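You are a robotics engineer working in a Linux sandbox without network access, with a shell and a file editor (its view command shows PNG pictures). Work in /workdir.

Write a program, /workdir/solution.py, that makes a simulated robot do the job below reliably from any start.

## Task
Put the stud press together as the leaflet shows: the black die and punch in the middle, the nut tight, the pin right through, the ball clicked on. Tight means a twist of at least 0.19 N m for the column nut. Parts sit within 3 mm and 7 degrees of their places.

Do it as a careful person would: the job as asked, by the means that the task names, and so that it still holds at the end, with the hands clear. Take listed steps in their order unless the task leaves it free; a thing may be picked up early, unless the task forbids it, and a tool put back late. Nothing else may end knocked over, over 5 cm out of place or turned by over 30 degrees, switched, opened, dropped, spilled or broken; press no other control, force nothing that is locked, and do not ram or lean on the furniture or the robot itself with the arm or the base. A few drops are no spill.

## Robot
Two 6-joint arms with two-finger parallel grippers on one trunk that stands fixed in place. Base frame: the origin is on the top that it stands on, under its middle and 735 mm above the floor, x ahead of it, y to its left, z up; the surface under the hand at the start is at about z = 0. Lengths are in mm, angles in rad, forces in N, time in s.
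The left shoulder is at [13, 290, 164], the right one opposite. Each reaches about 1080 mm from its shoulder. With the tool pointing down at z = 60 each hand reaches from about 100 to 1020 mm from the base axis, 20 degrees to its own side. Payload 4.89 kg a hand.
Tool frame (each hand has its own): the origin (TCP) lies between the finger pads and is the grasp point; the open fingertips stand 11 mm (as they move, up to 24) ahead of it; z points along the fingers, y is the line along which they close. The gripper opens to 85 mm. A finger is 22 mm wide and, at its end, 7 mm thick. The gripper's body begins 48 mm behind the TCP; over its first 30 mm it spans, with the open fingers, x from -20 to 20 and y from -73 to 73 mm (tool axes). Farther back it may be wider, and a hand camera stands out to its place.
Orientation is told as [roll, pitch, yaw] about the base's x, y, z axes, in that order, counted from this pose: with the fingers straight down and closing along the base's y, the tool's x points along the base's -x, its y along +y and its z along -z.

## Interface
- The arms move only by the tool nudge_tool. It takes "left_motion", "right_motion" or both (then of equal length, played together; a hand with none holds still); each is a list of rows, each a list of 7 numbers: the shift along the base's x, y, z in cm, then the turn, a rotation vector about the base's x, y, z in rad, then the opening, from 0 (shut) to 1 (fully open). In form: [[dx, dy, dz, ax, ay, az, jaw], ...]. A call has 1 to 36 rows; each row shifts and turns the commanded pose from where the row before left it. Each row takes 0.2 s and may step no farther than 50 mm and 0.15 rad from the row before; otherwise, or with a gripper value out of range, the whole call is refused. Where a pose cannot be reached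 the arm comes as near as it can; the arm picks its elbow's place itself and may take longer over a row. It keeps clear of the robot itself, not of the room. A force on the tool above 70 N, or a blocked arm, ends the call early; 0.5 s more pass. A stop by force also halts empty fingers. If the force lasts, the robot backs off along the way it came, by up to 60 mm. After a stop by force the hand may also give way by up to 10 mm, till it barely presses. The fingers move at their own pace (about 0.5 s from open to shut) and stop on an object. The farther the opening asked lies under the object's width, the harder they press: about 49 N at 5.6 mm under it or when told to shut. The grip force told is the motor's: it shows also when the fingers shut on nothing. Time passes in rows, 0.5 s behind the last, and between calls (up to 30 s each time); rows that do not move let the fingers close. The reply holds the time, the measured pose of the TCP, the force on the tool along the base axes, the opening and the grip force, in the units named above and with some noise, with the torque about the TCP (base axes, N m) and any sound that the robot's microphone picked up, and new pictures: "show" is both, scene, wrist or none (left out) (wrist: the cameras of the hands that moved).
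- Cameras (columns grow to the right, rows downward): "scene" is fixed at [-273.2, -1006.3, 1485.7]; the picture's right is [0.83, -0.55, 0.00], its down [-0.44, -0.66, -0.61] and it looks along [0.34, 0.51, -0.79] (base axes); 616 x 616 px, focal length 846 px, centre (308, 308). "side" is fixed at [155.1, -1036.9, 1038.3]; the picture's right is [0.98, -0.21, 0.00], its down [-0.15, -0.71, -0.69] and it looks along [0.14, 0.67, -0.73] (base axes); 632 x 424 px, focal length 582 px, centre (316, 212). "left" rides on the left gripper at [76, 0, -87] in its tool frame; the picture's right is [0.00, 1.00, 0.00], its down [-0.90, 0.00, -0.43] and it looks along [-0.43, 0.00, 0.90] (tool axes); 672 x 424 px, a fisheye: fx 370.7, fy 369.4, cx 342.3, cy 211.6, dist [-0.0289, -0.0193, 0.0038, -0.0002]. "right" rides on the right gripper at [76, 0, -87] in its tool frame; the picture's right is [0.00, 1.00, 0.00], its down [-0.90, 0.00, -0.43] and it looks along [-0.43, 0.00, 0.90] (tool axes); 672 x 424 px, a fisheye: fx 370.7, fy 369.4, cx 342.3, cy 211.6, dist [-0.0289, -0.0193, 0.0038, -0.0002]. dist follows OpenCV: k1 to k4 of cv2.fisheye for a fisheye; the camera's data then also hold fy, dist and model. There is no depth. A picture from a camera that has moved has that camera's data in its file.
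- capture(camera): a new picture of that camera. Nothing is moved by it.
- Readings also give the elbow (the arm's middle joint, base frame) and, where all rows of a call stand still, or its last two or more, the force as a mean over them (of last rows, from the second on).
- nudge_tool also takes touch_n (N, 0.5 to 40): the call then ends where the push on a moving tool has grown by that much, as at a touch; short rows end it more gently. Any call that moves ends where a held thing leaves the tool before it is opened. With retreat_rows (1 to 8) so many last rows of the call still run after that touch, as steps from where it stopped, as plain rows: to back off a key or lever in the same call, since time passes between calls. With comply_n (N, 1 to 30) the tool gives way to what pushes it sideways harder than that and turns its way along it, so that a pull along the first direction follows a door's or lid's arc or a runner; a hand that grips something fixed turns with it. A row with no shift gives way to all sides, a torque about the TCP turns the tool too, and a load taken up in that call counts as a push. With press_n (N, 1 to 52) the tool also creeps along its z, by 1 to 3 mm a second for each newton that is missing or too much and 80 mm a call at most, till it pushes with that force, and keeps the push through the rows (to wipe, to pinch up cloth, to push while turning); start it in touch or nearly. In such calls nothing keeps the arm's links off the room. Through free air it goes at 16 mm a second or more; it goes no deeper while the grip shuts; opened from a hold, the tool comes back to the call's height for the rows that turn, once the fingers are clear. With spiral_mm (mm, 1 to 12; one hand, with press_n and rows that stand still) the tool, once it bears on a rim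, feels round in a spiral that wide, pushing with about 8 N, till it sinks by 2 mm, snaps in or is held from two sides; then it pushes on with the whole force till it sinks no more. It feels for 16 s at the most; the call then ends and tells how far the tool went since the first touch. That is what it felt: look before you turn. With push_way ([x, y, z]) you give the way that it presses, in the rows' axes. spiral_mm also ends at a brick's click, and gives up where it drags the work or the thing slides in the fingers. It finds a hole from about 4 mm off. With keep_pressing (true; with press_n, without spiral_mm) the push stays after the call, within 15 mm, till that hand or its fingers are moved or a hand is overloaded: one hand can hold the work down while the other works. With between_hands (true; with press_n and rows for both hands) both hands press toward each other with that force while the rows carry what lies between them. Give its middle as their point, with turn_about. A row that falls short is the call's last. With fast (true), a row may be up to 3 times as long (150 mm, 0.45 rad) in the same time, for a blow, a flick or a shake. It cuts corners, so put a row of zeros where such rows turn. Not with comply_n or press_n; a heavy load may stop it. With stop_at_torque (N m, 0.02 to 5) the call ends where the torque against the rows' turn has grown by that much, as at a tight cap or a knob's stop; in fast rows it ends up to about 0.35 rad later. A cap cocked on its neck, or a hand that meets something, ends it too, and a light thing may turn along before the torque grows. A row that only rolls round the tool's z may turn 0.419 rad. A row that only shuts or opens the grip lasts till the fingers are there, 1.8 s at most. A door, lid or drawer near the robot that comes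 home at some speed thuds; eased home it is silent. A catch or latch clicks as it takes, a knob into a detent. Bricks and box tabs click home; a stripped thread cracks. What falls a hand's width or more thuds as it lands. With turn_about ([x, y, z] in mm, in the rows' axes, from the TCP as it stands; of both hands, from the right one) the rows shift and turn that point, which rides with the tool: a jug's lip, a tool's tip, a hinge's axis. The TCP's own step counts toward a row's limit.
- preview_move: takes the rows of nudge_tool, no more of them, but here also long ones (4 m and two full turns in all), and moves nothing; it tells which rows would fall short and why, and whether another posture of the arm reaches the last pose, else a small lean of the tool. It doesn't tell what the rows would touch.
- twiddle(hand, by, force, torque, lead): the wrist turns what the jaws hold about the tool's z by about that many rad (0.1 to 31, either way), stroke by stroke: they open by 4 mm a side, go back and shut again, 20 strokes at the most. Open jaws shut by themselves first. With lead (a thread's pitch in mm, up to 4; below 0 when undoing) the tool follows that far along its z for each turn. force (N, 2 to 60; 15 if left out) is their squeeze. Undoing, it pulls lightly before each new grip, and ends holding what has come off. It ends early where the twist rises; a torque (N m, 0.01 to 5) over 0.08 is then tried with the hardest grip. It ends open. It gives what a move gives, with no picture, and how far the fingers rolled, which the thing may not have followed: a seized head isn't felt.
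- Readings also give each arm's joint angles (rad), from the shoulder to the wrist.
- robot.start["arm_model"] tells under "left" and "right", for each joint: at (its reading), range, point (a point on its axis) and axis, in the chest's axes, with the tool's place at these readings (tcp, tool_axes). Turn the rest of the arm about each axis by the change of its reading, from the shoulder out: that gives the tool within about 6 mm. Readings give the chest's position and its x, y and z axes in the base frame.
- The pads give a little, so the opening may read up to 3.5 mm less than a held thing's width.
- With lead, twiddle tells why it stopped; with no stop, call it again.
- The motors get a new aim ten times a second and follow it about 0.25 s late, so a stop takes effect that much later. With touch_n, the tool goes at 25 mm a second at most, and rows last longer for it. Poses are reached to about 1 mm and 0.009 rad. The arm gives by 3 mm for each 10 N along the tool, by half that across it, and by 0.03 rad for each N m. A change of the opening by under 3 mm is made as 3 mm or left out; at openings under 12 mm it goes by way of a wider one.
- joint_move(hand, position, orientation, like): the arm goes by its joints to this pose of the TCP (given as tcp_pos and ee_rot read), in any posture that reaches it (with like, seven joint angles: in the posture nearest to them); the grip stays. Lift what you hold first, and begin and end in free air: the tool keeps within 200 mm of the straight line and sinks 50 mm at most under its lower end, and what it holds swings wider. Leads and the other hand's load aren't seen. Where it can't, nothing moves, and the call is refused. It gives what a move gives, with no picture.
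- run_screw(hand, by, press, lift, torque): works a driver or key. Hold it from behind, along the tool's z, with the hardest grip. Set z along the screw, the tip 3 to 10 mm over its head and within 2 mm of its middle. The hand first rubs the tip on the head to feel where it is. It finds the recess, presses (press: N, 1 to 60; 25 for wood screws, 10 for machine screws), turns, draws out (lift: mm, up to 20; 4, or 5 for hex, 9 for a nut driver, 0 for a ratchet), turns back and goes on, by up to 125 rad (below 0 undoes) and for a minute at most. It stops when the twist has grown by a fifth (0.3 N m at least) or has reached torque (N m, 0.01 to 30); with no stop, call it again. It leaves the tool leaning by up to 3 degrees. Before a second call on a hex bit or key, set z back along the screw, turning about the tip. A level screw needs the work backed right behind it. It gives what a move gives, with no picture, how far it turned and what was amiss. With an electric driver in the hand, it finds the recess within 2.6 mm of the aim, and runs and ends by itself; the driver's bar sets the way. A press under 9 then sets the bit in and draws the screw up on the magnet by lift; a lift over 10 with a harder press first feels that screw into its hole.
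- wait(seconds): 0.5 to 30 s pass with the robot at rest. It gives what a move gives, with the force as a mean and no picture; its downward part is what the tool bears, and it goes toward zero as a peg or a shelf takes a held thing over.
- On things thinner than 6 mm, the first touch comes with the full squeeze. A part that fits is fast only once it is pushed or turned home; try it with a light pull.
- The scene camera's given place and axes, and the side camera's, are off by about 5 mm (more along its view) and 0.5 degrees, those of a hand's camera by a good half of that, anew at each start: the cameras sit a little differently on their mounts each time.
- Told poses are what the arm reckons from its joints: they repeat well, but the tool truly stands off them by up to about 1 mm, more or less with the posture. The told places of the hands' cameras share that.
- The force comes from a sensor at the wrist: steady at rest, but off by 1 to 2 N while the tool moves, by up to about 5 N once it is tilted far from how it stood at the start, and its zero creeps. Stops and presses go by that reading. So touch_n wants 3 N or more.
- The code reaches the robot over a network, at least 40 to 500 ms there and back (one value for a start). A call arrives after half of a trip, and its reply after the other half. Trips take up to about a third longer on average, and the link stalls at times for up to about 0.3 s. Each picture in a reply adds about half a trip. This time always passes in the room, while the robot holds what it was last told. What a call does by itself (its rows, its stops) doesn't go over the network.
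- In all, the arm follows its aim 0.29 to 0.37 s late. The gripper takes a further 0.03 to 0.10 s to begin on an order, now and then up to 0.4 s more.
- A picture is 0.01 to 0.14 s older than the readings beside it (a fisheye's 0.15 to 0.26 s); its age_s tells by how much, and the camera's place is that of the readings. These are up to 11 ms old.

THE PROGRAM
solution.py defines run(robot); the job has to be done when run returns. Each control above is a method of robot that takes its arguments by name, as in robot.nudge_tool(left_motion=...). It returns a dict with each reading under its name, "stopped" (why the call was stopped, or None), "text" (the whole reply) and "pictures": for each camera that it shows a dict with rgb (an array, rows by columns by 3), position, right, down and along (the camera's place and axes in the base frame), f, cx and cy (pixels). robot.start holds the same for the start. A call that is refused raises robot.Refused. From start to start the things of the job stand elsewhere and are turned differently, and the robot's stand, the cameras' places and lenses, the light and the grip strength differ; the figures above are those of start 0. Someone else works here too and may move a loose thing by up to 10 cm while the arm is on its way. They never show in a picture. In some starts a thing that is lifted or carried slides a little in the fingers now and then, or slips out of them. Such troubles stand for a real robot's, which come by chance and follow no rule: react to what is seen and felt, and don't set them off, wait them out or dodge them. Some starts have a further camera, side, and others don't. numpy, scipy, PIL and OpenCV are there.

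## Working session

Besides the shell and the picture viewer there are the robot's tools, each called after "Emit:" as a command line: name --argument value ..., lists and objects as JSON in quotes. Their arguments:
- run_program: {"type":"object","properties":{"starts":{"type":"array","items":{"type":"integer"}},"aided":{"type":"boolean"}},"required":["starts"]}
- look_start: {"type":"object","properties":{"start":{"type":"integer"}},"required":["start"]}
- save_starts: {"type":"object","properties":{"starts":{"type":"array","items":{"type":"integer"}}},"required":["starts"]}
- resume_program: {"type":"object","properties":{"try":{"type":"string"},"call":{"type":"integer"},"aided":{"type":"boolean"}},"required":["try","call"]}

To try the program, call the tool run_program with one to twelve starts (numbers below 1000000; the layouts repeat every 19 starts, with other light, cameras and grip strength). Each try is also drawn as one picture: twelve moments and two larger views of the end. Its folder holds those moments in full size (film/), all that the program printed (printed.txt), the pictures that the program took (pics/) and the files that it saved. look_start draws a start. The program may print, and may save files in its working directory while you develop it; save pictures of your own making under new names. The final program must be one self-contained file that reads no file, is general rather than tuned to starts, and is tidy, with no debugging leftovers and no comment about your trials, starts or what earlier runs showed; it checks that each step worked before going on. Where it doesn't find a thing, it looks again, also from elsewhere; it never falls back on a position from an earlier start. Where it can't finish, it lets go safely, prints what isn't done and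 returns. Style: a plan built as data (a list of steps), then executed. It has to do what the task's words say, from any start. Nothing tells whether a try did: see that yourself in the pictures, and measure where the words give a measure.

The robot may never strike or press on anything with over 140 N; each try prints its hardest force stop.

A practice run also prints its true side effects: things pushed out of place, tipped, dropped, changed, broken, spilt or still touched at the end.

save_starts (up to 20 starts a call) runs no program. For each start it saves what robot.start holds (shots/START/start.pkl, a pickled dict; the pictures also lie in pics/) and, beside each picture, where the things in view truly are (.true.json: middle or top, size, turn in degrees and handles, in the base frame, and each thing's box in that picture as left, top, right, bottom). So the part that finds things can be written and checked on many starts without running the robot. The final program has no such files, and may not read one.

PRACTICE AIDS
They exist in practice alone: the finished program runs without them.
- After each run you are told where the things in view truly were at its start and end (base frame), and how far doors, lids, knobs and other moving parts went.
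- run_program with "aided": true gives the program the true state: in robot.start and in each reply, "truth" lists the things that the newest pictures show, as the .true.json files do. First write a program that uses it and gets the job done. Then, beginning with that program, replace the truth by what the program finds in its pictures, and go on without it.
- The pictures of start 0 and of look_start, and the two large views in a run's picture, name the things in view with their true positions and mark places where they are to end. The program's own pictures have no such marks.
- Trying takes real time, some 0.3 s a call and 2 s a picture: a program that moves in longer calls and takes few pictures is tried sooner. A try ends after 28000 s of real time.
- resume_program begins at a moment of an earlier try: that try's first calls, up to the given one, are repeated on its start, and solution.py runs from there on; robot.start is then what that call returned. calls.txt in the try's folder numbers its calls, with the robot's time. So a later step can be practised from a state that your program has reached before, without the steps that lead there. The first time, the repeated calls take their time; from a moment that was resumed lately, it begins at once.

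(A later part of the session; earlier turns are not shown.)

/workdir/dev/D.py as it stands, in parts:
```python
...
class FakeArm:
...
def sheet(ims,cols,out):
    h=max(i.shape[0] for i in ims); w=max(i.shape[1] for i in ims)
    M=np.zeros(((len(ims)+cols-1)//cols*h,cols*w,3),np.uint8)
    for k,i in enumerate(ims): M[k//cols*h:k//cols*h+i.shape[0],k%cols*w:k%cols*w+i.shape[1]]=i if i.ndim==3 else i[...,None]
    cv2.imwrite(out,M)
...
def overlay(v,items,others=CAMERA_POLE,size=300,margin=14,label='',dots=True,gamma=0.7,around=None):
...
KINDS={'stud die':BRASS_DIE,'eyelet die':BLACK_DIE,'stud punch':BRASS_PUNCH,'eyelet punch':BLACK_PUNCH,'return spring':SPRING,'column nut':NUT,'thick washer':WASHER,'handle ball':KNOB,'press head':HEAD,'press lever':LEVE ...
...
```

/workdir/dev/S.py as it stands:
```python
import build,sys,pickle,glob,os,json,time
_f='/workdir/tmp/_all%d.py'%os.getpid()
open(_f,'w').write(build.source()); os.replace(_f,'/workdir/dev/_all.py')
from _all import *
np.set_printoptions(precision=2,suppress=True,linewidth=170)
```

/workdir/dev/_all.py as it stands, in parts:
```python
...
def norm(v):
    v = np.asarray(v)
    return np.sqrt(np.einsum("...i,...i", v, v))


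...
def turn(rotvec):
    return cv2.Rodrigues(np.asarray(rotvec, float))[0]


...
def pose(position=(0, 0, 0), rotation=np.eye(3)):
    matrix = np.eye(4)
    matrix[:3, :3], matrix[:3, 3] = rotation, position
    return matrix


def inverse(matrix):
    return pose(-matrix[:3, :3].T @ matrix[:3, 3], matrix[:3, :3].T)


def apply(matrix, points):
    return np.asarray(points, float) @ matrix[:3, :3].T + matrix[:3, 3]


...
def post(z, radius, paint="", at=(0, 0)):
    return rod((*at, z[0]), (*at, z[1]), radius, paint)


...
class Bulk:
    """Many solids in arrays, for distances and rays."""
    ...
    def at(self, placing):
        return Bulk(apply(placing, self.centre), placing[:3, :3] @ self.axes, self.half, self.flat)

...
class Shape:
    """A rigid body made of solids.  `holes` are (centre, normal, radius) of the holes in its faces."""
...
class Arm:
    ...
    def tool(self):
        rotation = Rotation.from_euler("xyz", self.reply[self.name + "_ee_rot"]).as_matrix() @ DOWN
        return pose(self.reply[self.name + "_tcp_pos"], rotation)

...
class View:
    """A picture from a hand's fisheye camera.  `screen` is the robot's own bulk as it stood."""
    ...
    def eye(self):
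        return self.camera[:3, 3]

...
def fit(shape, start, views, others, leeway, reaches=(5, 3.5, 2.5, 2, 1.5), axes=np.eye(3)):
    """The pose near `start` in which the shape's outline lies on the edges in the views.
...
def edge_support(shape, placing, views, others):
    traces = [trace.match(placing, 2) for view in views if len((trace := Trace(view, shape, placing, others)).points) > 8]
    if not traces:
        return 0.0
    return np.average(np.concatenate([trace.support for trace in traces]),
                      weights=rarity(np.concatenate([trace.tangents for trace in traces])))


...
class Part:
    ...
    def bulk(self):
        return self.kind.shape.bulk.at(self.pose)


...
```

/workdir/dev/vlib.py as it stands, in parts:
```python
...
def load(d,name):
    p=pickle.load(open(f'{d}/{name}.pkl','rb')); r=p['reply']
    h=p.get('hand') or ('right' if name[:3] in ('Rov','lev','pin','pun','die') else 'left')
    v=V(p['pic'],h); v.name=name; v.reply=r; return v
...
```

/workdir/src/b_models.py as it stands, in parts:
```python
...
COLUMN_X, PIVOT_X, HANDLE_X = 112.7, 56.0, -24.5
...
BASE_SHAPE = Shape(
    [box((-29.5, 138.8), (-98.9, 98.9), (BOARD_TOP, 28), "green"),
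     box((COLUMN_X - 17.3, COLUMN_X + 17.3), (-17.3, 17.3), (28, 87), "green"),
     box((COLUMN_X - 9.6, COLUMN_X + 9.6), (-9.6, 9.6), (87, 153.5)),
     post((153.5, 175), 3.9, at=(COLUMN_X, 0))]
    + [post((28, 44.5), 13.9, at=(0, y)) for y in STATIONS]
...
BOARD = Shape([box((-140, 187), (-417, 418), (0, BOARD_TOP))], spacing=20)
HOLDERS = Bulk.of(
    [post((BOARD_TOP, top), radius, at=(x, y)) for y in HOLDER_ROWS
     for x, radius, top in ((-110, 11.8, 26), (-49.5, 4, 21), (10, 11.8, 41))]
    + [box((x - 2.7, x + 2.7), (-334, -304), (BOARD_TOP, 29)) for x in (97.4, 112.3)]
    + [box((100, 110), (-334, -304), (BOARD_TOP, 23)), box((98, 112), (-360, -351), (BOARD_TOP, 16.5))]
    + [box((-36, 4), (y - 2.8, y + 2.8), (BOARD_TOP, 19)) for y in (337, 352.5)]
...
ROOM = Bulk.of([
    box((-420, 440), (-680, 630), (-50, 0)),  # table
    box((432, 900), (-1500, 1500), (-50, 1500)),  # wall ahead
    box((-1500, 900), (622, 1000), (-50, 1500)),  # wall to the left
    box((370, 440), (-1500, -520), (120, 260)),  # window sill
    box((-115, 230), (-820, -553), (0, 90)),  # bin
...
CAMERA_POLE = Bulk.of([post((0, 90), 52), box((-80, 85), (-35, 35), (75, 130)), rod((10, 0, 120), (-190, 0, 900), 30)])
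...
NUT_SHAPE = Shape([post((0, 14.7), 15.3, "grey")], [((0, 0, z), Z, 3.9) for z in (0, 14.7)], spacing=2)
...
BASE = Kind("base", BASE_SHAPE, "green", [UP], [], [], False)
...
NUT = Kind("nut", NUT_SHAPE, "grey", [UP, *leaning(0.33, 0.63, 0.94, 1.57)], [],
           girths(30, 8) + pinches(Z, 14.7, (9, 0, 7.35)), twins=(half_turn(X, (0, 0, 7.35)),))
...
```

```bash
cd /workdir; cat runs/015_start1/log.txt | cut -c1-230 | head -150; cat dev/D.py
```

```text
   38 #11 get_bearings [345.6 42.1 0.8] -5.02 [-0.2 -0.5 4.0] [0.5 -3.2 -3.1] cpu1.5
   73 #24 survey ball[507 363 25]/3 nut[442 404 20]/0 lever[469 -168 57]/1 fence[209 162 26]/1 bpunch[376 -269 43]/1 washer[330 385 23]/2 head[373 245 48]/0 spring[505 -297 23]/4 bdie[241 -281 22]/2 punch[356 -192 42]/4 pin[449 -2
   73 #24 == STEP 0 brass die rss 300
  111 #26 examine brass die ['v023', 'v024'] [291.4 -58.3 24.6] moved 1.86 tilt 0 [0.83] cpu1.0
  111 #26 choose_pick right lean 0 w 21.20 cost 0.40 mid [0.0 -0.0 27.8] rel 0 cpu0.4
  119 #28     like 0.86
  124 #30 reach_in corr [-0.5 -0.3 -0.2] miss [0.2 -0.4 0.1]  cpu0.0
  128 #32 pick_up width 22.10 F [0.0 -0.4 -0.7] cpu0.1
  131 #33 measure_hold v026 d [-0.1 0.4 0.0] rot 0.34 sup 0.84 cpu0.1
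  131 #33 line_up drift [-0.6 -0.9 -0.1 -2.5] short 0.00 lean 0 yaw 1.04 cpu0.2
  138 #37     touch off [-0.6 -0.7 12.8] F [-0.8 -0.4 -1.2] w 22.10 stopped in row 6 (right hand): the force on the tool changed 
  146 #38     spiral off [-0.4 -1.5 0.5] F [-0.5 0.4 0.4] w 21.60 stopped in row 3 (right hand): it sank and bears again, or i 
  149 #40 is_seated True ['v027'] like 0.69 off [-0.2 -0.8 -0.1] drift [-0.6 -0.5 -0.1 -3.1] cpu0.1
  149 #40 == STEP 1 black die rss 300
  162 #42 examine black die ['v028', 'v029'] [241.7 -281.5 24.6] moved 2.55 tilt 0 [0.79] cpu1.0
  162 #42 choose_pick right lean 0 w 21.20 cost 0.70 mid [0.0 -0.0 30.3] rel 0 cpu0.6
  168 #44     like 0.86
  172 #46 reach_in corr [-0.6 -0.5 -0.4] miss [-0.1 -0.3 0.3]  cpu0.0
  177 #48 pick_up width 21.60 F [-0.4 0.1 -0.9] cpu0.1
  181 #49 measure_hold v031 d [-0.7 0.5 1.1] rot -2.13 sup 0.79 cpu0.1
  181 #49 line_up drift [-0.6 -1.0 0.3 -0.7] short 0.00 lean 2 yaw 1.04 cpu0.2
  186 #51     touch off [-0.1 0.2 0.0] F [-0.1 -0.4 1.5] w 21.60 stopped in row 12 (right hand): the force on the tool change 
  190 #53 is_seated True ['v032'] like 0.83 off [-0.3 -0.2 1.0] drift [-0.4 -0.9 0.3 -0.9] cpu0.1
  190 #53 == STEP 2 brass die rss 300
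  215 #57 examine brass die [] [448.3 -312.5 33.2] moved 0.00 tilt 8 [0.21] cpu3.2
  249 #69 survey ball[507 363 25]/3 nut[442 404 20]/0 lever[469 -168 57]/1 fence[209 162 26]/1 bpunch[376 -269 42]/0 washer[330 385 23]/2 head[373 245 48]/0 spring[506 -296 21]/0 punch[356 -192 42]/4 pin[450 -293 26]/88 punch[328 
  262 #71 examine brass die ['v049', 'v050'] [235.5 -193.2 25.7] moved 1.74 tilt 0 [0.81] cpu0.8
  262 #71 choose_pick right lean 0 w 21.20 cost 0.70 mid [0.0 -0.0 30.3] rel 0 cpu0.3
  268 #73     like 0.76
  272 #75 reach_in corr [-0.6 -0.1 0.1] miss [-0.2 -0.1 -0.9]  cpu0.0
  276 #77 pick_up width 22.10 F [0.0 0.0 -0.7] cpu0.1
  280 #78 measure_hold v052 d [0.5 0.5 -1.9] rot -1.00 sup 0.80 cpu0.1
  280 #78 line_up drift [-0.1 -0.0 0.2 -2.4] short 0.00 lean 1 yaw 1.04 cpu0.2
  283 #80     touch off [-0.0 -0.6 13.5] F [0.0 0.3 -0.4] w 22.10 stopped in row 5 (right hand): the force on the tool changed 
  290 #81     spiral off [-0.5 -2.5 0.4] F [-0.2 0.9 0.4] w 22.10 stopped in row 3 (right hand): it sank and bears again, or i 
  294 #83 is_seated True ['v053'] like 0.80 off [0.1 -1.6 0.1] drift [-0.0 -0.2 0.2 -2.0] cpu0.1
  294 #83 == STEP 3 fence rss 300
  303 #85 examine fence ['v054', 'v055'] [207.7 158.8 28.7] moved 4.31 tilt 0 [0.85] cpu2.2
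  303 #85 choose_pick left lean 0 w 14 cost 0.42 mid [26.0 0.0 17.1] rel 0 cpu0.6
  310 #87     like 0.97
  314 #89 reach_in corr [0.3 0.5 -0.1] miss [0.1 -0.2 0.3]  cpu0.0
  320 #91 pick_up width 14.10 F [0.1 0.1 -1.5] cpu0.1
  326 #93 measure_hold v057 d [0.2 -0.2 0.0] rot 0.42 sup 0.87 cpu0.1
  326 #93 line_up drift [-0.4 -1.4 -0.1 4.8] short 0.00 lean 0 yaw -1.57 cpu0.2
  333 #97     touch off [0.7 -0.0 15.7] F [0.5 -0.6 0.3] w 14.10 stopped in row 6 (left hand): the force on the tool changed  
  338 #98     spiral off [-0.3 -0.1 0.6] F [0.5 1.1 1.3] w 14.10 stopped in row 3 (left hand): it sank and bears again, or is 
  341 #100 is_seated False ['v058'] like 0.00 off [-170.8 117.2 -17.4] drift [-0.5 -1.5 -0.2 5.7] cpu0.0
  349 #102 is_seated True ['v059', 'v060'] like 0.81 off [-0.2 0.2 0.3] drift [-0.6 -2.2 -0.1 4.6] cpu0.1
  349 #102 == STEP 4 head rss 300
  356 #104 examine head ['v061', 'v062'] [372.9 244.8 48.2] moved 0.54 tilt 0 [0.7] cpu3.5
  356 #104 choose_pick left lean 0 w 36.60 cost 0.12 mid [0.3 0.0 30.0] rel 0 cpu0.2
  366 #106     like 0.57
  370 #108 reach_in corr [-0.3 -0.1 0.0] miss [0.6 0.4 -0.5]  cpu0.0
  375 #110 pick_up width 36.80 F [-0.5 0.7 -6.3] cpu0.2
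  382 #111 measure_hold v064 d [0.2 0.3 -0.9] rot -0.14 sup 0.57 cpu0.2
  382 #111 line_up drift [0.1 -2.1 0.8 5.7] short 0.00 lean 0 yaw -3.14 cpu0.4
  398 #116     touch off [-0.1 -0.2 -1.4] F [-0.7 0.2 1.5] w 36.80  
  403 #118 is_seated True ['v065'] like 0.57 off [-0.1 0.1 -1.4] drift [0.6 -2.3 0.4 6.5] cpu0.1
  403 #118 == STEP 5 washer rss 300
  414 #120 examine washer ['v066', 'v067'] [329.5 384.5 23.0] moved 0.82 tilt 0 [0.85] cpu0.8
  414 #120 choose_pick left lean 0 w 33.20 cost 0.40 mid [0.0 0.0 19.6] rel 0 cpu1.2
  420 #122     like 0.87
  424 #124 reach_in corr [-0.3 0.0 0.3] miss [0.2 0.1 0.2]  cpu0.0
  429 #126 pick_up width 33.90 F [0.7 0.3 -0.9] cpu0.1
  433 #127 measure_hold v069 d [-0.4 0.1 0.5] rot -0.27 sup 0.86 cpu0.1
  433 #127 line_up drift [-0.5 -1.8 0.4 5.6] short 2.00 lean 0 yaw -0.78 cpu0.2
  441 #131     touch off [-0.2 0.3 0.2] F [-0.1 0.1 -0.4] w 33.90  
  444 #133 is_seated True ['v070'] like 0.91 off [-0.4 0.0 -0.9] drift [-0.6 -1.7 0.7 5.2] cpu0.1
  444 #133 == STEP 6 nut rss 300
  452 #135 examine nut ['v071', 'v072'] [441.8 403.7 19.4] moved 1.15 tilt 0 [0.75] cpu0.9
  452 #135 choose_pick left lean 0 w 30 cost 0.40 mid [-0.0 0.0 20.6] rel 0 cpu0.2
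  459 #137     like 0.66
  463 #139 reach_in corr [-0.7 -0.1 -0.0] miss [-0.0 0.2 0.5]  cpu0.0
  468 #141 pick_up width 30.10 F [0.4 -0.2 -1.4] cpu0.1
  472 #142 measure_hold v074 d [-3.9 -0.0 3.8] rot -6.91 sup 0.64 cpu0.1
  474 #143 measure_hold v075 d [-0.7 -0.1 2.1] rot 3.08 sup 0.68 cpu0.1
  474 #143 line_up drift [-0.9 -1.7 0.8 5.1] short 8.30 lean 4 yaw -0.79 cpu0.4
  481 #147     touch off [0.4 0.2 0.1] F [0.3 0.1 0.4] w 30.10 stopped in row 7 (left hand): the force on the tool changed  
  481 #148     heard thud
  485 #149 is_seated False ['v076'] like 0.24 off [-0.0 -0.0 1.7] drift [-0.9 -1.9 0.8 6.6] cpu0.1
  492 #151 is_seated False ['v077', 'v078'] like 0.14 off [0.4 0.3 8.0] drift [-0.6 -2.2 0.2 4.0] cpu0.1
  545 #161 examine nut ['v084', 'v085', 'v086'] [355.6 53.4 76.9] moved 2.78 tilt 14 [0.42] cpu3.9
  545 #161 examine nut ['v084', 'v085', 'v086'] [355.6 53.4 76.9] moved 94.68 tilt 14 [0.42] cpu7.1
  545 #161 examine nut ['v084', 'v085', 'v086'] [355.6 53.4 76.9] moved 139.59 tilt 14 [0.42] cpu8.5
  545 #161 choose_pick NONE cpu40.1
  616 #168 examine nut ['v091', 'v092'] [436.2 209.9 13.2] moved 16.86 tilt 0 [0.55] cpu1.5
  616 #168 examine nut ['v091', 'v092'] [436.2 209.9 13.2] moved 187.22 tilt 0 [0.55] cpu7.9
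  616 #168 choose_pick NONE cpu0.9
  634 #171 examine nut ['v093', 'v094', 'v095'] [436.1 209.9 19.1] moved 5.91 tilt 0 [0.43] cpu3.1
  634 #171 choose_pick left lean 0 w 30 cost 0.40 mid [-0.0 0.0 20.6] rel 0 cpu0.1
  641 #173     like 0.55
  645 #175 reach_in corr [-0.6 0.2 -0.3] miss [-0.1 0.7 0.3]  cpu0.0
  650 #177 pick_up width 30.70 F [0.9 0.9 0.0] cpu0.1
  653 #178 measure_hold v097 d [0.6 -0.4 -0.5] rot -8.15 sup 0.57 cpu0.1
  656 #179 measure_hold v098 d [-1.3 -0.0 2.8] rot 1.39 sup 0.57 cpu0.1
  656 #179 line_up drift [-1.0 -2.0 0.7 7.8] short 8.30 lean 7 yaw -0.78 cpu0.4
  662 #183     touch off [-0.0 -0.5 -3.5] F [1.1 0.1 -0.1] w 30.70  
  666 #185 is_seated True ['v099'] like 0.42 off [0.3 -0.4 7.8] drift [-1.1 -2.2 0.8 9.1] cpu0.1
  670 #187     like 0.42
  674 #189 reach_in corr [-0.8 -1.2 0.8] miss [-0.3 -0.2 -0.1]  cpu0.0
  739 #190     screw [457.3 39.4 190.7] None
  802 #191     screw [458.1 40.4 191.6] None
  864 #192     screw [458.3 40.5 190.6] None
  926 #193     screw [458.1 40.5 191.0] None
  989 #194     screw [458.2 39.9 191.2] None
 1051 #195     screw [459.2 39.5 190.6] None
 1066 #199 is_seated True ['v101', 'v102'] like 0.32 off [0.6 0.0 7.8] drift [-0.2 -1.3 0.1 1.9] cpu0.1
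 1071 #201     like 0.32
 1075 #203 reach_in corr [-0.6 -1.2 1.3] miss [-0.5 -0.6 0.1]  cpu0.0
 1140 #204     screw [457.6 40.1 191.8] None
 1202 #205     screw [458.9 39.5 191.7] None
 1265 #206     screw [458.4 39.3 192.2] None
 1328 #207     screw [458.2 39.7 192.6] None
 1391 #208     screw [457.5 39.7 193.9] None
 1459 #209     screw [457.6 39.9 194.7] None
 1459 #210     STOP None 2]
right_elbow: [-24.9, -385.9, 578.9]
left joints allow a turn about the tool's z of: [0.0, -6.109]
chest position: [-0.1, -0.0, 164.0]
chest axes: [[1.0, 0.0, 0.0], [0.0, 1.0, 0.0], [0.0, 0.0, 1.0]]
 1473 #213 is_seated True ['v104', 'v105'] like 0.35 off [0.1 -0.5 8.6] drift [0.1 -1.4 0.1 1.5] cpu0.1
 1478 #215     like 0.35
 1482 #217 reach_in corr [-0.7 -1.4 1.0] miss [-0.2 0.3 0.2]  cpu0.0
 1548 #218     screw [457.5 40.1 191.4] None
 1610 #219     screw [458.0 40.4 192.5] None
 1673 #220     screw [458.0 40.0 192.9] None
 1736 #221     screw [458.1 40.2 193.0] None
 1798 #222     screw [458.0 39.2 194.7] None
 1868 #223     screw [457.8 40.2 198.9] None
 1882 #227 is_seated True ['v107', 'v108'] like 0.32 off [-0.2 -0.6 8.8] drift [0.0 -1.5 0.2 2.4] cpu0.1
 1888 #229     like 0.32
 1892 #231 reach_in corr [-0.8 -1.1 0.9] miss [-0.4 -0.1 -0.3]  cpu0.0
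 1957 #232     screw [458.1 40.8 190.6] None
 2020 #233     screw [457.5 39.5 192.7] None
 2082 #234     screw [456.9 39.7 192.9] None
 2145 #235     screw [458.3 40.0 193.1] None
 2208 #236     screw [458.4 39.8 192.6] None
 2271 #237     screw [457.6 40.4 192.4] None
 2271 #238     STOP None 2]
right_elbow: [-24.9, -385.9, 578.9]
left joints allow a turn about the tool's z of: [0.0, -6.109]
chest position: [-0.1, -0.0, 164.0]
chest axes: [[1.0, 0.0, 0.0], [0.0, 1.0, 0.0], [0.0, 0.0, 1.0]]
 2285 #241 is_seated True ['v110', 'v111'] like 0.30 off [-0.3 0.2 9.8] drift [-0.2 -1.2 0.1 -1.3] cpu0.1
 2290 #243     like 0.30
 2294 #245 reach_in corr [-0.5 -1.2 0.6] miss [0.9 -0.1 0.2]  cpu0.0
 2359 #246     screw [458.4 40.2 190.4] None
 2422 #247     screw [458.9 39.8 190.9] None
 2486 #248     screw [458.0 39.9 191.6] None
 2549 #249     screw [458.5 40.1 192.0] None
from S import *
class FakeArm:
    def __init__(s,name,mount): s.name=name; s.mount=mount; s.tint=None
def loadview(f,arm):
    d=pickle.load(open(f,'rb')); v=View.__new__(View)
    for k in ('rgb','told','focal','centre','lens','size'): setattr(v,k,d[k])
    v.screen=Bulk(*d['screen']); v.arm=arm[d['hand']]; v.camera=v.told@v.arm.mount; v.name=os.path.basename(f)[:-4]; v.data=d
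    return v
def loadrun(d):
    arms={}
    for h in HANDS:
        m,bench=pickle.load(open(f'{d}/{h}.pkl','rb')); arms[h]=FakeArm(h,m)
    return [loadview(f,arms) for f in sorted(glob.glob(d+'/v[0-9]*.pkl'))],bench
def sheet(ims,cols,out):
    h=max(i.shape[0] for i in ims); w=max(i.shape[1] for i in ims)
    M=np.zeros(((len(ims)+cols-1)//cols*h,cols*w,3),np.uint8)
    for k,i in enumerate(ims): M[k//cols*h:k//cols*h+i.shape[0],k%cols*w:k%cols*w+i.shape[1]]=i if i.ndim==3 else i[...,None]
    cv2.imwrite(out,M)
def plain(v,sc=1,mask=False):
    im=(255*(v.rgb[...,::-1]/255.)**0.75)
    if mask: im=im*(0.5+0.5*v.free[...,None])
    im=cv2.resize(im.astype(np.uint8)[::-1,::-1],None,fx=sc,fy=sc,interpolation=cv2.INTER_AREA)
    cv2.putText(im,v.name,(3,12),0,0.45,(0,255,255),1); return im
def overlay(v,items,others=CAMERA_POLE,size=300,margin=14,label='',dots=True,gamma=0.7,around=None):
    uv=np.concatenate([v.project(apply(T,Trace(v,sh,T,others).points)) for sh,T in items])
    al=np.concatenate([v.project(apply(T,sh.skin)) for sh,T in (around or items)])
    c=(al.min(0)+al.max(0))/2; half=(al.max(0)-al.min(0)).max()/2+margin; sc=size/2/half
    M=np.array([[-sc,0,size/2+sc*c[0]],[0,-sc,size/2+sc*c[1]]])
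    im=cv2.warpAffine((255*(v.rgb[...,::-1]/255.)**gamma).astype(np.uint8),M,(size,size),flags=cv2.INTER_CUBIC)
    if dots:
        for p in uv@M[:,:2].T+M[:,2]: cv2.circle(im,(int(p[0]*16),int(p[1]*16)),12,(255,0,255),-1,cv2.LINE_AA,4)
    cv2.putText(im,label or v.name,(3,12),0,0.42,(0,255,255),1)
    return im
RUNS=[3,4,5,7,8,9,12,13,17,18]
def truth(r): return pickle.load(open(f'../runs/013_start{r}/truth.pkl','rb'))
def fixed(b): return (BASE_SHAPE.bulk+BOARD.bulk+HOLDERS+ROOM).at(b)+CAMERA_POLE
KINDS={'stud die':BRASS_DIE,'eyelet die':BLACK_DIE,'stud punch':BRASS_PUNCH,'eyelet punch':BLACK_PUNCH,'return spring':SPRING,'column nut':NUT,'thick washer':WASHER,'handle ball':KNOB,'press head':HEAD,'press lever':LEVER,'edge fence':FENCE,'pivot pin':PIN}
def prep(r):
    vs,b=loadrun(f'../runs/013_start{r}'); F=fixed(b)
    g=apply(b,np.array([(x,y,11) for x in range(-130,180,15) for y in range(-400,400,15)]))
    for h in HANDS:
        m=[v for v in vs if v.arm.name==h and 'base' in v.name]
        m[0].arm.tint=np.median(np.concatenate([v.sample(v.rgb,v.project(g[v.shows(g,F)])) for v in m]),0)
    for v in vs: v.screen=v.screen+ROOM[1:].at(b)+CAMERA_POLE
    return vs,b,F
def judge(finds,T):
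    out=[]
    for t in T:
        k=KINDS[t['name']]; c=[(norm(apply(f[2],k.shape.centre)-t['centre']),i) for i,f in enumerate(finds) if f[1] is k]
        if not c: out.append((k.name,None)); continue
        d,i=min(c); f=finds[i]; tilt=math.degrees(angle_between(f[2][:3,2],Z))
        if k.twins: tilt=min(tilt,180-tilt)
        dy=0
        if not k.round and t['tilt']<45: m=180 if k is FENCE else 360; dy=(math.degrees(heading(f[2][:3,0]))-90-t['yaw']+m/2)%m-m/2
        out.append((k.name,d,0 if k is KNOB else tilt-t['tilt'],dy,f[0],f,t))
    return out
```

```bash
cd /workdir/dev; cat S.py; cat build.py; cat >> D.py <<'EOF'
KBYNAME={k.name:k for k in [BASE]+list(KINDS.values())}
def lv(run,n):
    f=glob.glob(f'../runs/{run}/v{n:03d}_*.pkl')[0]; d=pickle.load(open(f,'rb')); v=View.__new__(View)
    for k in ('told','focal','centre','lens','size','camera'): setattr(v,k,d[k])
    v.rgb=cv2.imdecode(d['png'],1); st=d['state']; a=[a for a in st['arms'] if a[0]==d['hand']][0]
    v.arm=FakeArm(a[0],a[1]); v.arm.tint=a[2]; v.arm.aim=a[3]; v.arm.opening=a[4]; v.arm.tool=a[6]; v.load=a[5]
    v.screen=Bulk(*d['screen']); v.name=os.path.basename(f)[:-4]; v.data=d; v.state=st; v.bench=st['bench']
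    v.parts=[(KBYNAME[p[0]],)+tuple(p[1:]) for p in st['parts']]
    v.truth=d['truth']
    return v
def things_of(v,*but):
    return sum([p[0].shape.bulk.at(p[1]) for i,p in enumerate(v.parts) if not(p[2] or p[3] or i in but or p[0] in but)],(BOARD.bulk+HOLDERS+ROOM).at(v.bench)+CAMERA_POLE)
def held(v):
    p=v.parts[v.load]; return p[0],v.arm.tool@p[2][0]
EOF
cat > t20.py <<'EOF'
from D import *
ims=[]
for n in (74,75,76,97,98,99,100,101,102):
    v=lv('015_start1',n)
    T=v.bench@pose((COLUMN_X,0,166))
    if v.load is not None: k,T=held(v)
    ims.append(overlay(v,[(NUT_SHAPE,T)],size=400,margin=50,dots=v.load is not None,gamma=0.9))
    print(n,[ (t['name'],np.round(t['centre'],1).tolist(),t['tilt']) for t in v.truth if 'nut' in t['name'] or 'washer' in t['name']], np.round(apply(T,NUT_SHAPE.centre),1))
sheet(ims,3,'tmp/o.png')
EOF
python3 t20.py
```

```text
import build,sys,pickle,glob,os,json,time
_f='/workdir/tmp/_all%d.py'%os.getpid()
open(_f,'w').write(build.source()); os.replace(_f,'/workdir/dev/_all.py')
from _all import *
np.set_printoptions(precision=2,suppress=True,linewidth=170)
import glob,sys
def source(upto='z'):
    return '\n\n'.join(open(f).read().strip('\n')+'\n' for f in sorted(glob.glob('/workdir/src/*.py')) if f.split('/')[-1][0]<=upto)
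if __name__=='__main__':
    extra=''.join('\n\n'+open(f).read() for f in sys.argv[2:])
    open('/workdir/solution.py','w').write(source(sys.argv[1] if len(sys.argv)>1 else 'z')+extra)
74 [('thick washer', [458.0, 40.0, 160.0], 1), ('column nut', [459.0, 42.0, 204.0], 0)] [458.4  42.2 205.1]
75 [('thick washer', [458.0, 40.0, 160.0], 1), ('column nut', [456.0, 44.0, 209.0], 7)] [457.9  41.9 205.6]
76 [('thick washer', [458.0, 40.0, 160.0], 1), ('column nut', [436.0, 210.0, 19.0], 180)] [458.3  41.5 174.1]
97 [('thick washer', [458.0, 40.0, 160.0], 1), ('column nut', [459.0, 40.0, 204.0], 180)] [458.5  40.9 205.4]
98 [('thick washer', [458.0, 40.0, 160.0], 1), ('column nut', [460.0, 41.0, 204.0], 172)] [458.6  41.6 205.3]
99 [('thick washer', [458.0, 40.0, 160.0], 1), ('column nut', [458.0, 40.0, 171.0], 179)] [458.3  41.5 174.1]
100 [('thick washer', [458.0, 40.0, 160.0], 1), ('column nut', [458.0, 40.0, 171.0], 179)] [458.3  41.5 174.1]
101 [('thick washer', [458.0, 39.0, 160.0], 1), ('column nut', [459.0, 40.0, 171.0], 179)] [458.3  41.5 174.1]
102 [('thick washer', [458.0, 39.0, 160.0], 1), ('column nut', [459.0, 40.0, 171.0], 179)] [458.3  41.5 174.1]
```

View /workdir/dev/tmp/o.png

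```text
The path /workdir/dev/tmp/o.png does not exist. Please provide a valid path.
```

```bash
cd /workdir/dev; ls -d tmp ../tmp; sed -i "s#'tmp/o.png'#'../tmp/o.png'#" t20.py; python3 t20.py >/dev/null
```

```text
../tmpls: cannot access 'tmp': No such file or directory
```

View /workdir/tmp/o.png

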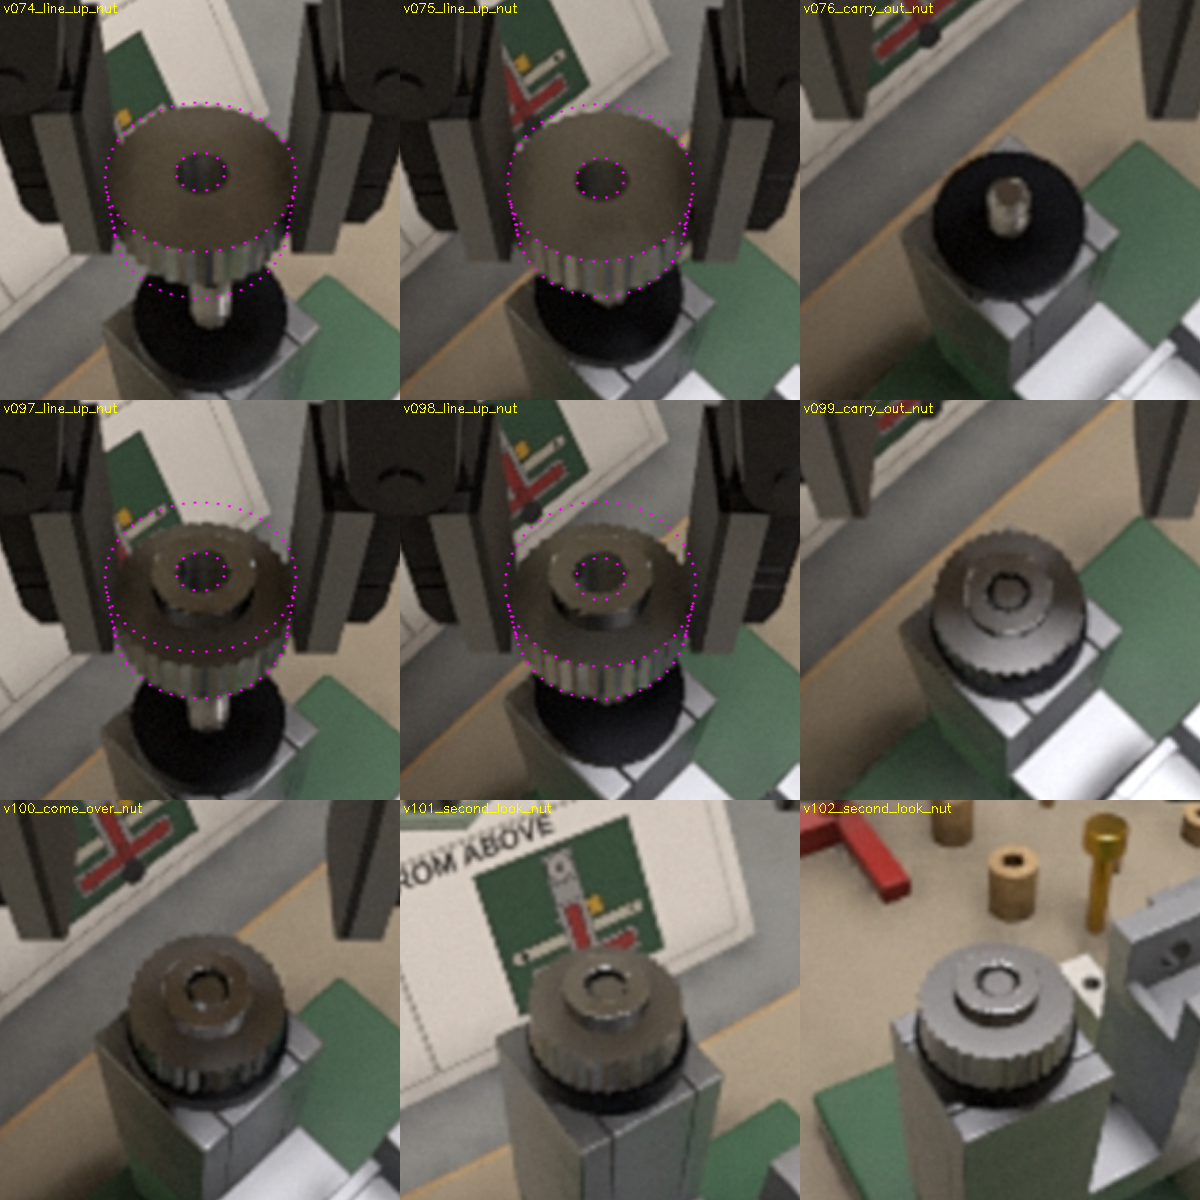

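```bash
cd /workdir/dev; cat > t21.py <<'EOF'
from D import *
from scipy.optimize import minimize
def shape(R,H,r,h,hole): return Shape([post((0,h),r,'grey'),post((h,H),R,'grey')],[((0,0,z),Z,hole) for z in (0,H)],spacing=2)
vs=[lv('015_start1',n) for n in (101,102,104,105)]
va=[lv('015_start1',n) for n in (71,72)]
vb=[lv('015_start1',n) for n in (93,94,95)]
def poses(p):
    sh=shape(*p); out=[]
    for v in vs:
        T=v.bench@pose((COLUMN_X,0,163.5+p[1]),turn(X*np.pi))
        out.append((v,fit(sh,T,[v],things_of(v,NUT),(2,2,1,.02,.02,0),(7,5,3,2,1.5))))
    for group,T in ((va,pose((441.8,403.7,11.8))),(vb,pose((436.1,209.9,11.8+p[1]),turn(X*np.pi)))):
        T=fit(sh,T,group,things_of(group[0],NUT),(2,2,1,.02,.02,0),(7,5,3,2,1.5))
        out+=[(v,T) for v in group]
    return sh,out
p=np.array([15.2,14.7,8.5,4.8,3.9])
for it in range(3):
    sh,out=poses(p)
    def sc(q):
        s=shape(*q); return -np.mean([edge_support(s,T,[v],things_of(v,NUT)) for v,T in out])
    for k in range(5):
        c=[(sc(p+d*np.eye(5)[k]),d) for d in np.arange(-1,1.01,.2)]; p=p+min(c)[1]*np.eye(5)[k]
    print(p,sc(p))
sh,out=poses(p)
sheet([overlay(v,[(sh,T)],things_of(v,NUT),size=330) for v,T in out],3,'../tmp/o.png')
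for v,T in out: print(v.name,T[:3,3],T[:3,2],edge_support(sh,T,[v],things_of(v,NUT)))
print([t for t in va[0].truth if 'nut' in t['name']])
EOF
python3 t21.py
```

```text
[15.2 14.5  8.5  4.8  4.1] -0.7760370173644369
[15.2 14.5  8.3  4.8  4.1] -0.7769193047366187
[15.2 14.5  8.3  4.8  4.1] -0.776707267715533
v101_second_look_nut [457.21  40.86 178.61] [ 0.01  0.   -1.  ] 0.7323286300143382
v102_second_look_nut [458.73  40.79 178.71] [ 0.01 -0.   -1.  ] 0.812355581479074
v104_second_look_nut [456.61  40.08 178.55] [ 0.01  0.02 -1.  ] 0.7687022855222804
v105_second_look_nut [458.12  40.14 178.34] [ 0.01 -0.01 -1.  ] 0.8005301719875065
v071_examine_nut [441.95 403.75  10.93] [-0.01 -0.    1.  ] 0.7784484531943044
v072_examine_nut [441.95 403.75  10.93] [-0.01 -0.    1.  ] 0.7417420020686926
v093_examine_nut [436.11 210.06  25.55] [ 0.01 -0.01 -1.  ] 0.7937324029681251
v094_examine_nut [436.11 210.06  25.55] [ 0.01 -0.01 -1.  ] 0.7731315102851132
v095_examine_nut [436.11 210.06  25.55] [ 0.01 -0.01 -1.  ] 0.7893943719203627
[{'name': 'column nut', 'centre': [442.0, 404.0, 19.0], 'size': [31.0, 31.0, 15.0], 'yaw': -166.0, 'tilt': 0, 'foot_top_z': [11.0, 26.0]}]
```

View /workdir/tmp/o.png

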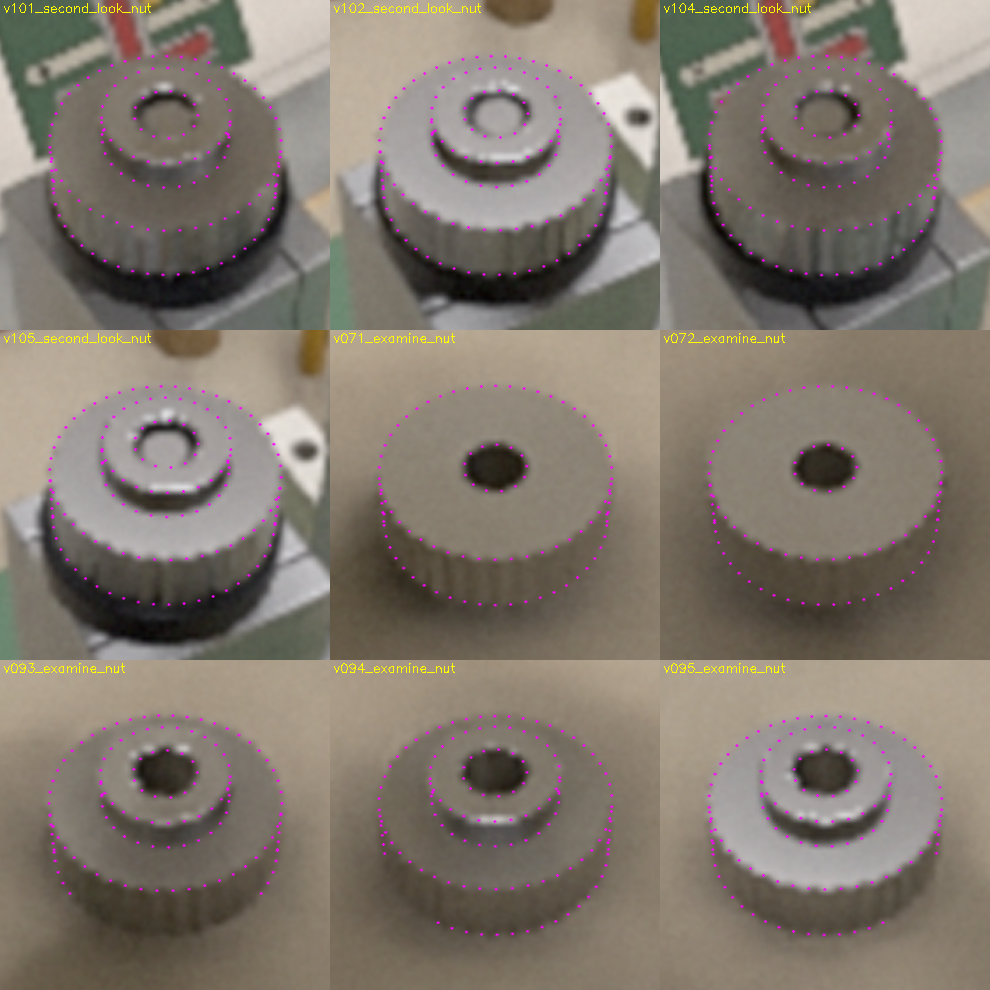

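```bash
cd /workdir/dev; cat > t22.py <<'EOF'
from D import *
ims=[]
for run,ns in (('015_start1',(26,31,52,57,64,69)),('015_start0',[int(f.split('/')[-1][1:4]) for f in sorted(glob.glob('../runs/015_start0/v*line_up*'))])):
  for n in ns:
    v=lv(run,n); k,T=held(v)
    tr=min((t for t in v.truth if KINDS.get(t['name']) is k),key=lambda t:norm(t['centre']-apply(T,k.shape.centre)))
    oth=things_of(v,BASE)+k.shape.bulk.at(T)
    res=[]
    for lee in ((1.5,1.5,.5,.001,.001,.008),(4,4,.5,.001,.001,.008),(4,4,4,.02,.02,.02)):
        B=fit(BASE_SHAPE,v.bench,[v],oth,lee,(6,4,3,2,1.5))
        P=apply(T,k.shape.centre); loc=apply(inverse(v.bench),P*[1,1,0]+[0,0,44])
        tb=np.array([345,40 if run[-1]=='1' else -60,0])+loc
        res.append(apply(B,loc)-tb)
    H=fit(k.shape,T,[v],things_of(v),(2,.2,2.5,.003,.06,.003),(9,6,4,2.5,2,1.5),v.arm.tool[:3,:3])
    print(run,n,k.name,'nominal-truth',P-tr['centre'],'meas-truth',apply(H,k.shape.centre)-tr['centre'],'base err',*res)
    ims.append(overlay(v,[(k.shape,H),(BASE_SHAPE,B)],things_of(v,BASE),size=500,margin=110,around=[(k.shape,H)]))
sheet(ims[:3]+ims[-3:],3,'../tmp/o.png')
EOF
python3 t22.py; cut -c1-200 ../runs/015_start0/log.txt | head -42
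```

```text
015_start1 26 brass die nominal-truth [-0.06  0.47  0.94] meas-truth [-0.39  0.74  0.89] base err [0.36 1.1  0.66] [0.32 1.09 0.68] [0.21 1.02 0.76]
015_start1 31 black die nominal-truth [-0.38  0.79  1.03] meas-truth [-0.49  1.61 -0.03] base err [0.02 1.04 1.03] [0.02 1.03 1.03] [0.01 0.99 1.2 ]
015_start1 52 brass die nominal-truth [-0.13  1.19 -1.46] meas-truth [-0.79  1.    0.42] base err [0.07 2.01 0.97] [0.06 2.01 0.98] [ 0.11  1.9  -0.18]
015_start1 57 fence nominal-truth [-0.31  0.33  1.09] meas-truth [-0.5   0.58  1.06] base err [0.19 0.65 0.66] [0.18 0.64 0.65] [0.13 0.52 0.47]
015_start1 64 head nominal-truth [ 0.45  0.04 -0.36] meas-truth [-0.41 -0.09 -0.77] base err [0.73 0.05 1.58] [0.73 0.01 1.59] [0.83 0.07 2.31]
015_start1 69 washer nominal-truth [-0.8   1.    0.86] meas-truth [-0.49  0.81  0.32] base err [0.06 0.31 1.16] [0.05 0.3  1.16] [-0.04  0.45  1.44]
015_start0 26 brass die nominal-truth [1.   0.4  0.14] meas-truth [ 1.06 -0.97  0.15] base err [ 0.78 -1.1   0.11] [ 0.77 -1.11  0.11] [ 0.79 -1.11  0.07]
015_start0 31 black die nominal-truth [ 0.18 -0.72 -0.84] meas-truth [ 0.53 -1.49 -0.52] base err [ 0.55 -1.24  0.55] [ 0.55 -1.25  0.55] [ 0.62 -1.13  0.64]
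015_start0 36 brass die nominal-truth [-0.79 -0.98 -1.66] meas-truth [ 0.62 -0.45 -0.52] base err [ 0.34 -0.89  0.32] [ 0.33 -0.9   0.33] [ 0.32 -1.06  0.63]
   35 #11 get_bearings [345.5 -60.5 0.3] -5.17 [-0.7 0.4 -0.0] [-2.2 0.4 -3.5] cpu1.4
   65 #24 survey nut[404 351 19]/3 fence[207 227 28]/0 ball[627 302 14]/2 lever[463 -262 58]/0 bpunch[388 -390 43]/1 bdie[222 -337 24]/2 washer[329 286 22]/3 pin[448 -394 28]/94 head[464 169 48]/0 spr
   65 #24 == STEP 0 brass die rss 302
  102 #26 examine brass die ['v023', 'v024'] [280.5 -155.5 24.2] moved 1.92 tilt 0 [0.8] cpu0.9
  102 #26 choose_pick right lean 0 w 21.20 cost 0.40 mid [0.0 -0.0 27.8] rel 0 cpu0.3
  108 #28     like 0.85
  112 #30 reach_in corr [0.0 -0.5 -0.1] miss [0.6 0.8 -0.2]  cpu0.0
  116 #32 pick_up width 22.00 F [0.8 -0.1 -0.3] cpu0.1
  118 #33 measure_hold v026 d [1.1 -0.7 -0.0] rot 0.17 sup 0.74 cpu0.1
  118 #33 line_up drift [-0.2 -0.6 -0.2 -2.7] short 0.00 lean 0 yaw 1.04 cpu0.2
  122 #35     touch off [-0.2 0.1 0.5] F [0.1 -0.1 0.7] w 21.60 stopped in row 11 (right hand): the force on the tool change 
  126 #37 is_seated True ['v027'] like 0.79 off [-0.1 -1.0 1.2] drift [-0.4 -0.1 -0.2 -1.9] cpu0.1
  126 #37 == STEP 1 black die rss 302
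  134 #39 examine black die ['v028', 'v029'] [222.6 -337.7 24.4] moved 1.20 tilt 0 [0.83] cpu1.1
  134 #39 choose_pick right lean 15 w 21.20 cost 0.70 mid [-2.5 -0.0 29.9] rel 15 cpu0.6
  144 #41     like 0.82
  147 #43 reach_in corr [-0.6 0.8 -0.2] miss [-0.2 -0.2 -0.7]  cpu0.0
  151 #45 pick_up width 22.00 F [-0.4 -0.9 -0.2] cpu0.2
  154 #46 measure_hold v031 d [0.4 -0.8 -0.2] rot 1.39 sup 0.82 cpu0.1
  154 #46 line_up drift [0.0 -0.7 0.2 -0.6] short 0.00 lean 14 yaw 0.78 cpu0.2
  160 #49     touch off [0.2 -0.0 0.1] F [0.0 -1.0 0.6] w 22.00 stopped in row 12 (right hand): the force on the tool change 
  163 #51 is_seated True ['v032'] like 0.91 off [0.5 -0.5 0.1] drift [-0.2 -0.3 0.3 -0.8] cpu0.1
  163 #51 == STEP 2 brass die rss 302
  175 #53 examine brass die ['v033', 'v034'] [235.2 -295.7 25.1] moved 7.25 tilt 0 [0.83] cpu0.9
  175 #53 choose_pick right lean 15 w 21.20 cost 0.70 mid [2.5 -0.0 29.9] rel 15 cpu0.9
  179 #55     like 0.82
  183 #57 reach_in corr [-0.2 1.0 0.3] miss [0.2 -0.5 -0.4]  cpu0.0
  187 #59 pick_up width 21.60 F [0.0 -0.8 -1.3] cpu0.1
  191 #60 measure_hold v036 d [-1.6 -0.6 -0.8] rot -0.73 sup 0.75 cpu0.1
  191 #60 line_up drift [0.1 -0.3 -0.0 -0.1] short 0.00 lean 14 yaw 0.78 cpu0.2
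  196 #62     touch off [0.3 0.6 -0.1] F [-0.1 -0.8 0.8] w 21.60 stopped in row 12 (right hand): the force on the tool change 
  199 #64 is_seated True ['v037'] like 0.92 off [0.1 0.5 -0.3] drift [0.5 -0.2 -0.1 -0.8] cpu0.1
  199 #64 == STEP 3 fence rss 302
  207 #66 examine fence ['v038', 'v039'] [207.4 226.7 28.3] moved 0.61 tilt 0 [0.85] cpu1.6
  207 #66 choose_pick left lean 0 w 14 cost 0.57 mid [-26.0 0.0 24.1] rel 0 cpu0.5
  213 #68     like 0.92
  216 #70 reach_in corr [0.3 0.3 0.3] miss [-0.0 -0.2 -0.5]  cpu0.0
  221 #72 pick_up width 14.00 F [-0.3 -0.4 -0.7] cpu0.1
  221 #72 !! line_up no clear way for the left arm
  221 #72 !! fit_in no clear way for the left arm
  221 #72 !! line_up no clear way for the left arm
  221 #72 !! fit_in no clear way for the left arm
```

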